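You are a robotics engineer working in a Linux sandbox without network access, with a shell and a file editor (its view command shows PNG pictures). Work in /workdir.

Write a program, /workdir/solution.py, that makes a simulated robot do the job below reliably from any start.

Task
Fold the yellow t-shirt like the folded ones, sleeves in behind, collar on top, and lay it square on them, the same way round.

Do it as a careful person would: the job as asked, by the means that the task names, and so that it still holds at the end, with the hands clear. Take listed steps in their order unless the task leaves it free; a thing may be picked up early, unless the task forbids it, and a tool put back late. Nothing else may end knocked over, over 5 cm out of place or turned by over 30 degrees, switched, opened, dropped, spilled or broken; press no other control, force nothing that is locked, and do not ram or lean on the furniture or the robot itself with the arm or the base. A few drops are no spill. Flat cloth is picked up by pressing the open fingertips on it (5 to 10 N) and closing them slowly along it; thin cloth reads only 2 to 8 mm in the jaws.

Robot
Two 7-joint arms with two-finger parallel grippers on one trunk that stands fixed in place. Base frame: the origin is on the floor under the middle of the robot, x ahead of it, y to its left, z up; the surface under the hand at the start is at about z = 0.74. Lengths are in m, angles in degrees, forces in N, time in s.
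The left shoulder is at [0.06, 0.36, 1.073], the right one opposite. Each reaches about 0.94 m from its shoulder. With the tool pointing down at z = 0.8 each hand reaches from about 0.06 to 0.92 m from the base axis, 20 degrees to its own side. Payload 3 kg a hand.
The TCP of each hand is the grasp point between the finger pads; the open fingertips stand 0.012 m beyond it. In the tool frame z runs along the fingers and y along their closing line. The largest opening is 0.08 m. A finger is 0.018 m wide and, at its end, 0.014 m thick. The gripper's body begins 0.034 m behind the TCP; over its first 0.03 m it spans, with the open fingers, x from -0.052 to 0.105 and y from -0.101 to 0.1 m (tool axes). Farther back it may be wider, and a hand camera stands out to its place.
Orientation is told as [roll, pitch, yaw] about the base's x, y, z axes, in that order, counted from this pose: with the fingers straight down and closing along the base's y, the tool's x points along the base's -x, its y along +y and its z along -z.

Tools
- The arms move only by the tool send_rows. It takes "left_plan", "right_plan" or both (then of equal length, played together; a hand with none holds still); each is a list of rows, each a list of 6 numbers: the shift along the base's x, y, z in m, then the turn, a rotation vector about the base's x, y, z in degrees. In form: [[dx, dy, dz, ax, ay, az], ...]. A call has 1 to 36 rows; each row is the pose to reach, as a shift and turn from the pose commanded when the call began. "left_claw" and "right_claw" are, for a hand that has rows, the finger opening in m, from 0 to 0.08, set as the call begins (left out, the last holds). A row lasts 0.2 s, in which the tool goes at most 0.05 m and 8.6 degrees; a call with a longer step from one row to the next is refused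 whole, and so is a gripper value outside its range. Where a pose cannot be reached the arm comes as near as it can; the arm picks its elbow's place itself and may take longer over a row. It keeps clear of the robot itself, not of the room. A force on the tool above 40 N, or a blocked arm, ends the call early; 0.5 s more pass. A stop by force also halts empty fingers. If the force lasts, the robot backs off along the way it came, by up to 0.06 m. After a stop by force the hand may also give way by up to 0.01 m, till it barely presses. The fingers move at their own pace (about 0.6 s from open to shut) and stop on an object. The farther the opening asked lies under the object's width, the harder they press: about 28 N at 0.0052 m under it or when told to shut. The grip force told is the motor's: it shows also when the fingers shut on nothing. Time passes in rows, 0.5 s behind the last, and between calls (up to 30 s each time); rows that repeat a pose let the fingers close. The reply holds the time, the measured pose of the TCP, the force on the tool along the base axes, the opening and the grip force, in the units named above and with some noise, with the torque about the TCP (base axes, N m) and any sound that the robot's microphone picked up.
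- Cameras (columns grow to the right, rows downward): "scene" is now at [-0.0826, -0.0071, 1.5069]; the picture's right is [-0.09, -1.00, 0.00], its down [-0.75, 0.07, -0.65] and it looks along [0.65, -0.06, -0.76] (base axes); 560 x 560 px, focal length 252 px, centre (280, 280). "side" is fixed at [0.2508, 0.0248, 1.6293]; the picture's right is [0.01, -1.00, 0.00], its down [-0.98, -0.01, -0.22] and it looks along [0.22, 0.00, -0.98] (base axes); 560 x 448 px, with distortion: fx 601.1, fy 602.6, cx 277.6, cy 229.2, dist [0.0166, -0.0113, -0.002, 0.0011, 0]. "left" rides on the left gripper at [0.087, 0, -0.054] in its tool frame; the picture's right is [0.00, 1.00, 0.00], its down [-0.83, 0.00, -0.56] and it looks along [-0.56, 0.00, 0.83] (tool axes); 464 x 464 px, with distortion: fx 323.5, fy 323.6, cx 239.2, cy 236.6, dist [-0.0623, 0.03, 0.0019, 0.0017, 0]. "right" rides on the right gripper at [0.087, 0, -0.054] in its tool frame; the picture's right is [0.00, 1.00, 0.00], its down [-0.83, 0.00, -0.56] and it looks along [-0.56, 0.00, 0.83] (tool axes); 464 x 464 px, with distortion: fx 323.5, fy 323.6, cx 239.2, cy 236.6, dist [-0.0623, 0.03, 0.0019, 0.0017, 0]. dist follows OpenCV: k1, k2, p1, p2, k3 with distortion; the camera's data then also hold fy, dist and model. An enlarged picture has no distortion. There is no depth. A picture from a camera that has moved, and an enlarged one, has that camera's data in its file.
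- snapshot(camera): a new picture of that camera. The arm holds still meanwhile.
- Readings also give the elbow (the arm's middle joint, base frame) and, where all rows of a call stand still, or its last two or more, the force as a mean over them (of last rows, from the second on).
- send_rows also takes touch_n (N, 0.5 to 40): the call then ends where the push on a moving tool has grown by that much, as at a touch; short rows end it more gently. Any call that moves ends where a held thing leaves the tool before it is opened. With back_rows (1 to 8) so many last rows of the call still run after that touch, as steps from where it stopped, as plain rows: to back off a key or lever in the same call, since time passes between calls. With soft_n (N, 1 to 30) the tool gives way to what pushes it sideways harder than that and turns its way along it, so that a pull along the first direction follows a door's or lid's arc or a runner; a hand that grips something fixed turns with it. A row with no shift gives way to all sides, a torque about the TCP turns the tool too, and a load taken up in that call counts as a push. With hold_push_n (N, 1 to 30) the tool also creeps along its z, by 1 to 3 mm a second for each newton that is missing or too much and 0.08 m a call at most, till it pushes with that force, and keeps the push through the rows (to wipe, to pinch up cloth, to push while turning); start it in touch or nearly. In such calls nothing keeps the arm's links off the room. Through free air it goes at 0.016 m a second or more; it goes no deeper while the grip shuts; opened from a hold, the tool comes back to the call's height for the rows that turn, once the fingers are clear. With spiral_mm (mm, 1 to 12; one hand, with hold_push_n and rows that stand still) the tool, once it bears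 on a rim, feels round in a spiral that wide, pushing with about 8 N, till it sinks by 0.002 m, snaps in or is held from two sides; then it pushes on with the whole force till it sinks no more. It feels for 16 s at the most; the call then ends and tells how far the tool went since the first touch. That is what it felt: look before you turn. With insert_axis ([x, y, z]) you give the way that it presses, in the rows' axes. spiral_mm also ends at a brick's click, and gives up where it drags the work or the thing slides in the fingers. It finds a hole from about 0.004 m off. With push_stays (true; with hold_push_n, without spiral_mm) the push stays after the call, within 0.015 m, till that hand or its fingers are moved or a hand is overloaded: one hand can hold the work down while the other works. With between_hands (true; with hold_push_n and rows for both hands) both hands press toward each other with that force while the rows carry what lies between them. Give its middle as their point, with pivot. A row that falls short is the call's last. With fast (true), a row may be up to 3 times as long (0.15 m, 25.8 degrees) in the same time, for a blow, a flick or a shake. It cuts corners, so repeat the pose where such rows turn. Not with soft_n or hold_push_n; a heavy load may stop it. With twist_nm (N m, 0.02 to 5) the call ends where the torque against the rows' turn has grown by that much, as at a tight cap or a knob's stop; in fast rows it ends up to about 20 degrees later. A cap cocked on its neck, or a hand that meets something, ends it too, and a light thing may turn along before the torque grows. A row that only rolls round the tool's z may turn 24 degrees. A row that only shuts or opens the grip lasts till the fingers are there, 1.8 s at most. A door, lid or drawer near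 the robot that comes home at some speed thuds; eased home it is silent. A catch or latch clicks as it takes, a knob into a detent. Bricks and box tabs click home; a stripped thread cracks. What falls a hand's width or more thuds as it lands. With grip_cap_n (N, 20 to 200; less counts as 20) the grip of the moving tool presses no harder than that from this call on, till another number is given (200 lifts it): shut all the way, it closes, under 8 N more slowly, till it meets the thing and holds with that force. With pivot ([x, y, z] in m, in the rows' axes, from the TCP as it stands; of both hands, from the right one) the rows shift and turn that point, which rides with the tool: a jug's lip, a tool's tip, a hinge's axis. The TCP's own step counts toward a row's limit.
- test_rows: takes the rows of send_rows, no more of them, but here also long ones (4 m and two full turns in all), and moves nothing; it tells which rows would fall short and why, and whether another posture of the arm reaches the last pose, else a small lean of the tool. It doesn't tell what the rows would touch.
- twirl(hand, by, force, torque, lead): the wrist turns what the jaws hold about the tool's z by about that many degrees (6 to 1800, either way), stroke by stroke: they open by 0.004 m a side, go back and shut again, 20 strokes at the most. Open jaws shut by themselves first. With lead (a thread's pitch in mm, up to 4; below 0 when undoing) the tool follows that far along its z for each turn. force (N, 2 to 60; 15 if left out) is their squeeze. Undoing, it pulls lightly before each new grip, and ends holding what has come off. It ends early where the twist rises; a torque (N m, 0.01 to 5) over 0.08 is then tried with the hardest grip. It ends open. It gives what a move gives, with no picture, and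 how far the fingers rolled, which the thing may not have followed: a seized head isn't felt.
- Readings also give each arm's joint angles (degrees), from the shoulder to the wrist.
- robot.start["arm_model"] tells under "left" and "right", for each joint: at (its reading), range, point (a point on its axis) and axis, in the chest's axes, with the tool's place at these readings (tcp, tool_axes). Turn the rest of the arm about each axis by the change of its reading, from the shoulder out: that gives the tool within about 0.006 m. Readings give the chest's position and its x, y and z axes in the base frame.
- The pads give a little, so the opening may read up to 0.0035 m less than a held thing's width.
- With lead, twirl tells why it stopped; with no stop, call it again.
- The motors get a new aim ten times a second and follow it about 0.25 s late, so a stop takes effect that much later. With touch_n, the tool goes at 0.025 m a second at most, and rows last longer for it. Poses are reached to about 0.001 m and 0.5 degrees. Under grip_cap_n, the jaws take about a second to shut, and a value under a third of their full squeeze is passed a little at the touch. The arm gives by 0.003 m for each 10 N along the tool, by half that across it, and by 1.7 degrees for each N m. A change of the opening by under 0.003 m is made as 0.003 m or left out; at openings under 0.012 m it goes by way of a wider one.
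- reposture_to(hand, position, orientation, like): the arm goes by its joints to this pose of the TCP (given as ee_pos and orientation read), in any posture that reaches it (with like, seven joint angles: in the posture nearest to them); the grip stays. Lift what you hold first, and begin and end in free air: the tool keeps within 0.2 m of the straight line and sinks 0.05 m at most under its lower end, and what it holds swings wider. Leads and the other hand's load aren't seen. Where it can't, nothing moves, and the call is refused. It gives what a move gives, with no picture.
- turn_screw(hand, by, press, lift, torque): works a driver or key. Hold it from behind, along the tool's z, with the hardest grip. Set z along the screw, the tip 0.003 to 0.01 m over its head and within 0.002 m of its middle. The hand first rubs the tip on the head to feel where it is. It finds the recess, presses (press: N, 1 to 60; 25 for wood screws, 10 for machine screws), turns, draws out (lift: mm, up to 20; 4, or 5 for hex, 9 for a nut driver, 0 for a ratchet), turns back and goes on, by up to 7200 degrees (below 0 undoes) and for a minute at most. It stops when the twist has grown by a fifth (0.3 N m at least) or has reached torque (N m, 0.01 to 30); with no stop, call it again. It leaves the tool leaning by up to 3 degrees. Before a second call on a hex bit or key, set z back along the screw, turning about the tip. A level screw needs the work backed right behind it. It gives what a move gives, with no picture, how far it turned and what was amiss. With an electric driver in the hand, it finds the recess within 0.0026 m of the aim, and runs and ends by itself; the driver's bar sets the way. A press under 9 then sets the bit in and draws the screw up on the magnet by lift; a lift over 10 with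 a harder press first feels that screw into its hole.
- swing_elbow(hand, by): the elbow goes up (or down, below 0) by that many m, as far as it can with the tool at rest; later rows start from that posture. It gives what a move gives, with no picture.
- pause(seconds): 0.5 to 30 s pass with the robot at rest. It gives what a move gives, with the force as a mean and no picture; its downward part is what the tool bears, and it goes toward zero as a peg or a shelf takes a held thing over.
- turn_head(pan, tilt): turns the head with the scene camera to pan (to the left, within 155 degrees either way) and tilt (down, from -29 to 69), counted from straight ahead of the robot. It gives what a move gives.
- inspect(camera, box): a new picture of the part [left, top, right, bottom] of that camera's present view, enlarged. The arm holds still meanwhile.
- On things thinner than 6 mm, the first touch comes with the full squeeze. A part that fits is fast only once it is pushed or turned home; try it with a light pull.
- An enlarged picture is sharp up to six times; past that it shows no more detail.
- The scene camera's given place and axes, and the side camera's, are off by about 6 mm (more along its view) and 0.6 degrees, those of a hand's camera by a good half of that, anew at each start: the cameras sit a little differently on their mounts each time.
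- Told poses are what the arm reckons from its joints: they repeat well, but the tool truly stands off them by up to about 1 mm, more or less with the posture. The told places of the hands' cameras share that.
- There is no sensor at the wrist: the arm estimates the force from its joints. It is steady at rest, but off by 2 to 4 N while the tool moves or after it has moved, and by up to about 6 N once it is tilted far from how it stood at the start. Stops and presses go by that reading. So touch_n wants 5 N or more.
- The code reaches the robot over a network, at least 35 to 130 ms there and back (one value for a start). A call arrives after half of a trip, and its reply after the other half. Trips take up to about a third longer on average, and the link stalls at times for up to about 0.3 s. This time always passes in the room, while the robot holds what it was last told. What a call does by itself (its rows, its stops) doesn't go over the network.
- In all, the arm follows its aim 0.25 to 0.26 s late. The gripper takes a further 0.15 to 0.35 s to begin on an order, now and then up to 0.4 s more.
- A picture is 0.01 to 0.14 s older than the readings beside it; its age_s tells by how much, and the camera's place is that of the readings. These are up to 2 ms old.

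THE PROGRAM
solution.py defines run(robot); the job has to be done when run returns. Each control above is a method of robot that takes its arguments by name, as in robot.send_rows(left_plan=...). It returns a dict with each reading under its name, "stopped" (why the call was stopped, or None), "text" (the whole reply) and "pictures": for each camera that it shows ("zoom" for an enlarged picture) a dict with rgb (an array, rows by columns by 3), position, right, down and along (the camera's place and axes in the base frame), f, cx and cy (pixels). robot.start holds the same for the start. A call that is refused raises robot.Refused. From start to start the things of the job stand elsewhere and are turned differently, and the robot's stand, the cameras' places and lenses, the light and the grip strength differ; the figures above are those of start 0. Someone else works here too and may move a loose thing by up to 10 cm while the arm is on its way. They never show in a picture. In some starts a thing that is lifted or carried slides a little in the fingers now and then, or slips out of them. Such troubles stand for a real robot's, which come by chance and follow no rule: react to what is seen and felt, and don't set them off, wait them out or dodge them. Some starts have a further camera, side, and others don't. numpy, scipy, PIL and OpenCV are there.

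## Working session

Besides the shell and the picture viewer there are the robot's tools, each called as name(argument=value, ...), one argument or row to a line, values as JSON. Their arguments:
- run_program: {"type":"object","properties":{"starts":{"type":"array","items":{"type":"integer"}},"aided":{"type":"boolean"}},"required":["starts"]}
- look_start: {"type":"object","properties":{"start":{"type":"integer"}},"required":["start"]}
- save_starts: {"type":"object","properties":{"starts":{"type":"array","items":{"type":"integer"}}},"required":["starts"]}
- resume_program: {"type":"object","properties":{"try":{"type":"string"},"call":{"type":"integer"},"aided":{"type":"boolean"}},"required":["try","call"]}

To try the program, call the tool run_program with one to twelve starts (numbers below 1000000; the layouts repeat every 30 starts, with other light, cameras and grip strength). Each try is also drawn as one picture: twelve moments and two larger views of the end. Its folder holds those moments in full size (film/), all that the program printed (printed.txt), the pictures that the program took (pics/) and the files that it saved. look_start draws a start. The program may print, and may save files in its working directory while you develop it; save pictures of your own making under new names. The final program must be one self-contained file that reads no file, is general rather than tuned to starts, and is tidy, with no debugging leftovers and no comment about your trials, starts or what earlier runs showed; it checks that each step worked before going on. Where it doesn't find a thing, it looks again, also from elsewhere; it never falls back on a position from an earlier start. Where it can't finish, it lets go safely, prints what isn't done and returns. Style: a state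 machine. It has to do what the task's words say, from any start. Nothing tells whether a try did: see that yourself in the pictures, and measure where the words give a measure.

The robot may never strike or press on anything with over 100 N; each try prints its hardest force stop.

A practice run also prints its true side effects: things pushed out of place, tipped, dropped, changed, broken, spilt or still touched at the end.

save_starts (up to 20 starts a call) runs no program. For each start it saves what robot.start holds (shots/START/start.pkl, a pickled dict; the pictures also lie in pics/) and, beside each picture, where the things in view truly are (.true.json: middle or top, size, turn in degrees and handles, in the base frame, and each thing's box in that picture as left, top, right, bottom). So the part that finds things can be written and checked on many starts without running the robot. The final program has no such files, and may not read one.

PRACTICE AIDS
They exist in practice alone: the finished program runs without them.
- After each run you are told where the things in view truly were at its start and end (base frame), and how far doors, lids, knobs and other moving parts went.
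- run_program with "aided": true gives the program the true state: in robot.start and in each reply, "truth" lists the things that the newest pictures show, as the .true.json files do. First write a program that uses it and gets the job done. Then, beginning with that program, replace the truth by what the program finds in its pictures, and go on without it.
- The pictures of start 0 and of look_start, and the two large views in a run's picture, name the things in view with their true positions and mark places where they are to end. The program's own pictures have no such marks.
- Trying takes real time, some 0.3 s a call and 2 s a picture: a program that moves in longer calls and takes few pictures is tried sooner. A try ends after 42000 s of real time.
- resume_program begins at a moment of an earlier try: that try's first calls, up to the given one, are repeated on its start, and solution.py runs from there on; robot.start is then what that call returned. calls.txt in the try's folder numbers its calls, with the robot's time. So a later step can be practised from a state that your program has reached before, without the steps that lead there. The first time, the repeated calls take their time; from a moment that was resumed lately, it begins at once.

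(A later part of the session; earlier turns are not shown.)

run_program(
  starts=[359,360,361,362,363,364,365,366,371,386,413,375],
)

```text
start 359: the program ran to its end; ended at 265 s after 168 calls; force stops 0; side effects: none; picture: runs/066_start359/film.png
truly, at the start (base frame, m): yellow t-shirt middle [0.54, -0.05, 0.742], its own corners (two of the hem, then the upper outer ends) [[0.361, -0.272, 0.742], [0.272, 0.049, 0.742], [0.584, 0.224, 0.743], [0.718, -0.263, 0.743]], the middle of its top edge [0.735, 0.004, 0.742], 100% lying open; folded white t-shirt middle [0.553, -0.597, 0.771], turned -64.0 degrees; folded red t-shirt middle [0.56, -0.592, 0.75], turned -67.0 degrees
truly, at the end (base frame, m): yellow t-shirt middle [0.535, -0.601, 0.794], its own corners (two of the hem, then the upper outer ends) [[0.621, -0.57, 0.791], [0.621, -0.582, 0.79], [0.532, -0.529, 0.798], [0.499, -0.584, 0.79]], the middle of its top edge [0.632, -0.546, 0.784], 25% lying open; folded white t-shirt middle [0.554, -0.597, 0.771], turned -64.0 degrees; folded red t-shirt middle [0.56, -0.592, 0.75], turned -67.0 degrees
The shirt lies folded on the pile.

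start 360: the program ran to its end; ended at 240 s after 154 calls; force stops 0; side effects: none; picture: runs/066_start360/film.png
truly, at the start (base frame, m): yellow t-shirt middle [0.536, -0.012, 0.742], its own corners (two of the hem, then the upper outer ends) [[0.277, -0.131, 0.742], [0.341, 0.196, 0.742], [0.698, 0.213, 0.743], [0.6, -0.282, 0.743]], the middle of its top edge [0.735, -0.052, 0.742], 100% lying open; folded white t-shirt middle [0.461, -0.406, 0.771], turned -108.0 degrees; folded red t-shirt middle [0.471, -0.405, 0.75], turned -110.0 degrees
truly, at the end (base frame, m): yellow t-shirt middle [0.452, -0.394, 0.794], its own corners (two of the hem, then the upper outer ends) [[0.545, -0.416, 0.794], [0.532, -0.422, 0.801], [0.506, -0.354, 0.805], [0.467, -0.314, 0.78]], the middle of its top edge [0.548, -0.43, 0.787], 26% lying open; folded white t-shirt middle [0.462, -0.406, 0.771], turned -108.0 degrees; folded red t-shirt middle [0.471, -0.405, 0.75], turned -110.0 degrees
The shirt lies folded on the pile.

start 361: the program ran to its end; ended at 247 s after 161 calls; force stops 0; side effects: none; picture: runs/066_start361/film.png
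truly, at the start (base frame, m): yellow t-shirt middle [0.541, 0.019, 0.742], its own corners (two of the hem, then the upper outer ends) [[0.317, -0.157, 0.742], [0.302, 0.176, 0.742], [0.645, 0.277, 0.743], [0.667, -0.228, 0.743]], the middle of its top edge [0.744, 0.028, 0.742], 100% lying open; folded white t-shirt middle [0.465, -0.525, 0.771], turned -57.0 degrees; folded red t-shirt middle [0.47, -0.52, 0.75], turned -60.0 degrees
truly, at the end (base frame, m): yellow t-shirt middle [0.456, -0.522, 0.793], its own corners (two of the hem, then the upper outer ends) [[0.536, -0.467, 0.792], [0.558, -0.505, 0.79], [0.445, -0.46, 0.8], [0.41, -0.487, 0.79]], the middle of its top edge [0.544, -0.464, 0.792], 26% lying open; folded white t-shirt middle [0.465, -0.525, 0.771], turned -57.0 degrees; folded red t-shirt middle [0.47, -0.52, 0.75], turned -60.0 degrees
The shirt lies folded on the pile.

start 362: the program ran to its end; ended at 266 s after 168 calls; force stops 0; side effects: none; picture: runs/066_start362/film.png
truly, at the start (base frame, m): yellow t-shirt middle [0.563, -0.078, 0.742], its own corners (two of the hem, then the upper outer ends) [[0.335, -0.248, 0.742], [0.329, 0.085, 0.742], [0.673, 0.177, 0.743], [0.682, -0.328, 0.743]], the middle of its top edge [0.766, -0.074, 0.742], 100% lying open; folded white t-shirt middle [0.464, -0.439, 0.771], turned -81.0 degrees; folded red t-shirt middle [0.475, -0.427, 0.75], turned -83.0 degrees
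truly, at the end (base frame, m): yellow t-shirt middle [0.446, -0.438, 0.794], its own corners (two of the hem, then the upper outer ends) [[0.535, -0.413, 0.794], [0.534, -0.421, 0.795], [0.483, -0.364, 0.794], [0.409, -0.384, 0.79]], the middle of its top edge [0.558, -0.421, 0.783], 25% lying open; folded white t-shirt middle [0.464, -0.439, 0.771], turned -81.0 degrees; folded red t-shirt middle [0.475, -0.427, 0.75], turned -83.0 degrees
The shirt lies folded on the pile.

start 363: the program ran to its end; ended at 288 s after 180 calls; force stops 0; side effects: none; picture: runs/066_start363/film.png
truly, at the start (base frame, m): yellow t-shirt middle [0.562, -0.081, 0.742], its own corners (two of the hem, then the upper outer ends) [[0.357, -0.28, 0.742], [0.309, 0.05, 0.742], [0.639, 0.186, 0.743], [0.713, -0.314, 0.743]], the middle of its top edge [0.763, -0.051, 0.742], 100% lying open; folded white t-shirt middle [0.558, -0.566, 0.771], turned -108.0 degrees; folded red t-shirt middle [0.568, -0.564, 0.75], turned -110.0 degrees
truly, at the end (base frame, m): yellow t-shirt middle [0.538, -0.555, 0.795], its own corners (two of the hem, then the upper outer ends) [[0.6, -0.564, 0.784], [0.588, -0.584, 0.786], [0.602, -0.516, 0.805], [0.527, -0.487, 0.791]], the middle of its top edge [0.65, -0.584, 0.783], 27% lying open; folded white t-shirt middle [0.558, -0.566, 0.771], turned -108.0 degrees; folded red t-shirt middle [0.568, -0.564, 0.75], turned -110.0 degrees
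The shirt lies folded on the pile.

start 364: the program ran to its end; ended at 250 s after 161 calls; force stops 0; side effects: none; picture: runs/066_start364/film.png
truly, at the start (base frame, m): yellow t-shirt middle [0.538, -0.033, 0.742], its own corners (two of the hem, then the upper outer ends) [[0.324, -0.222, 0.742], [0.291, 0.11, 0.742], [0.628, 0.229, 0.743], [0.677, -0.273, 0.743]], the middle of its top edge [0.74, -0.013, 0.742], 100% lying open; folded white t-shirt middle [0.496, -0.503, 0.771], turned -117.0 degrees; folded red t-shirt middle [0.505, -0.499, 0.75], turned -119.0 degrees
truly, at the end (base frame, m): yellow t-shirt middle [0.486, -0.499, 0.795], its own corners (two of the hem, then the upper outer ends) [[0.57, -0.532, 0.796], [0.558, -0.568, 0.797], [0.543, -0.456, 0.799], [0.5, -0.416, 0.783]], the middle of its top edge [0.575, -0.56, 0.783], 26% lying open; folded white t-shirt middle [0.496, -0.503, 0.771], turned -117.0 degrees; folded red t-shirt middle [0.505, -0.499, 0.75], turned -119.0 degrees
The shirt lies folded on the pile.

start 365: the program ran to its end; ended at 267 s after 175 calls; force stops 0; side effects: none; picture: runs/066_start365/film.png
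truly, at the start (base frame, m): yellow t-shirt middle [0.508, -0.012, 0.742], its own corners (two of the hem, then the upper outer ends) [[0.256, -0.145, 0.742], [0.301, 0.185, 0.742], [0.656, 0.223, 0.743], [0.588, -0.277, 0.743]], the middle of its top edge [0.709, -0.039, 0.742], 100% lying open; folded white t-shirt middle [0.454, -0.435, 0.771], turned -79.0 degrees; folded red t-shirt middle [0.465, -0.423, 0.75], turned -82.0 degrees
truly, at the end (base frame, m): yellow t-shirt middle [0.44, -0.434, 0.796], its own corners (two of the hem, then the upper outer ends) [[0.52, -0.397, 0.79], [0.526, -0.433, 0.79], [0.457, -0.376, 0.806], [0.405, -0.363, 0.782]], the middle of its top edge [0.554, -0.416, 0.783], 26% lying open; folded white t-shirt middle [0.455, -0.435, 0.771], turned -79.0 degrees; folded red t-shirt middle [0.465, -0.423, 0.75], turned -82.0 degrees
The shirt lies folded on the pile.

start 366: the program ran to its end; ended at 249 s after 166 calls; force stops 0; side effects: none; picture: runs/066_start366/film.png
truly, at the start (base frame, m): yellow t-shirt middle [0.515, -0.051, 0.742], its own corners (two of the hem, then the upper outer ends) [[0.303, -0.242, 0.742], [0.267, 0.089, 0.742], [0.601, 0.212, 0.743], [0.657, -0.289, 0.743]], the middle of its top edge [0.717, -0.029, 0.742], 100% lying open; folded white t-shirt middle [0.462, -0.502, 0.771], turned -62.0 degrees; folded red t-shirt middle [0.469, -0.497, 0.75], turned -65.0 degrees
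truly, at the end (base frame, m): yellow t-shirt middle [0.448, -0.497, 0.793], its own corners (two of the hem, then the upper outer ends) [[0.519, -0.439, 0.795], [0.527, -0.465, 0.794], [0.464, -0.432, 0.808], [0.387, -0.436, 0.795]], the middle of its top edge [0.546, -0.457, 0.783], 27% lying open; folded white t-shirt middle [0.462, -0.502, 0.771], turned -62.0 degrees; folded red t-shirt middle [0.469, -0.497, 0.75], turned -65.0 degrees
The shirt lies folded on the pile.

start 371: the program ran to its end; ended at 256 s after 154 calls; force stops 0; side effects: none; picture: runs/066_start371/film.png
truly, at the start (base frame, m): yellow t-shirt middle [0.549, -0.114, 0.742], its own corners (two of the hem, then the upper outer ends) [[0.311, -0.271, 0.742], [0.325, 0.062, 0.742], [0.675, 0.133, 0.743], [0.653, -0.371, 0.743]], the middle of its top edge [0.752, -0.123, 0.742], 100% lying open; folded white t-shirt middle [0.487, -0.549, 0.771], turned -104.0 degrees; folded red t-shirt middle [0.497, -0.549, 0.75], turned -106.0 degrees
truly, at the end (base frame, m): yellow t-shirt middle [0.474, -0.539, 0.793], its own corners (two of the hem, then the upper outer ends) [[0.566, -0.538, 0.796], [0.562, -0.575, 0.793], [0.52, -0.485, 0.804], [0.468, -0.478, 0.792]], the middle of its top edge [0.575, -0.568, 0.784], 25% lying open; folded white t-shirt middle [0.487, -0.549, 0.771], turned -104.0 degrees; folded red t-shirt middle [0.497, -0.549, 0.75], turned -106.0 degrees
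The shirt lies folded on the pile.

start 386: the program ran to its end; ended at 246 s after 160 calls; force stops 0; side effects: none; picture: runs/066_start386/film.png
truly, at the start (base frame, m): yellow t-shirt middle [0.556, -0.01, 0.742], its own corners (two of the hem, then the upper outer ends) [[0.387, -0.24, 0.742], [0.284, 0.076, 0.742], [0.585, 0.264, 0.741], [0.743, -0.214, 0.742]], the middle of its top edge [0.749, 0.053, 0.742], 100% lying open; folded white t-shirt middle [0.545, -0.472, 0.771], turned -117.0 degrees; folded red t-shirt middle [0.554, -0.468, 0.75], turned -119.0 degrees
truly, at the end (base frame, m): yellow t-shirt middle [0.545, -0.465, 0.795], its own corners (two of the hem, then the upper outer ends) [[0.669, -0.465, 0.789], [0.614, -0.522, 0.791], [0.517, -0.529, 0.789], [0.571, -0.381, 0.775]], the middle of its top edge [0.63, -0.516, 0.785], 27% lying open; folded white t-shirt middle [0.545, -0.472, 0.771], turned -117.0 degrees; folded red t-shirt middle [0.554, -0.468, 0.75], turned -119.0 degrees
The shirt lies folded on the pile.

start 413: the program ran to its end; ended at 247 s after 161 calls; force stops 0; side effects: none; picture: runs/066_start413/film.png
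truly, at the start (base frame, m): yellow t-shirt middle [0.567, -0.033, 0.742], its own corners (two of the hem, then the upper outer ends) [[0.37, -0.239, 0.742], [0.309, 0.089, 0.742], [0.634, 0.236, 0.743], [0.726, -0.26, 0.743]], the middle of its top edge [0.766, 0.004, 0.742], 100% lying open; folded white t-shirt middle [0.401, -0.39, 0.771], turned -96.0 degrees; folded red t-shirt middle [0.411, -0.393, 0.75], turned -99.0 degrees
truly, at the end (base frame, m): yellow t-shirt middle [0.386, -0.383, 0.794], its own corners (two of the hem, then the upper outer ends) [[0.475, -0.388, 0.795], [0.489, -0.396, 0.791], [0.429, -0.326, 0.801], [0.363, -0.323, 0.792]], the middle of its top edge [0.494, -0.4, 0.793], 25% lying open; folded white t-shirt middle [0.401, -0.389, 0.771], turned -96.0 degrees; folded red t-shirt middle [0.411, -0.393, 0.75], turned -99.0 degrees
The shirt lies folded on the pile.

start 375: the program ran to its end; ended at 261 s after 168 calls; force stops 0; side effects: none; picture: runs/066_start375/film.png
truly, at the start (base frame, m): yellow t-shirt middle [0.531, -0.028, 0.742], its own corners (two of the hem, then the upper outer ends) [[0.294, -0.187, 0.742], [0.306, 0.146, 0.742], [0.655, 0.22, 0.743], [0.637, -0.284, 0.743]], the middle of its top edge [0.734, -0.035, 0.742], 100% lying open; folded white t-shirt middle [0.45, -0.521, 0.771], turned -73.0 degrees; folded red t-shirt middle [0.46, -0.509, 0.75], turned -76.0 degrees
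truly, at the end (base frame, m): yellow t-shirt middle [0.436, -0.525, 0.794], its own corners (two of the hem, then the upper outer ends) [[0.523, -0.491, 0.795], [0.524, -0.507, 0.794], [0.458, -0.457, 0.801], [0.387, -0.477, 0.79]], the middle of its top edge [0.542, -0.495, 0.783], 26% lying open; folded white t-shirt middle [0.451, -0.521, 0.771], turned -73.0 degrees; folded red t-shirt middle [0.46, -0.509, 0.75], turned -76.0 degrees
The shirt lies folded on the pile.
```

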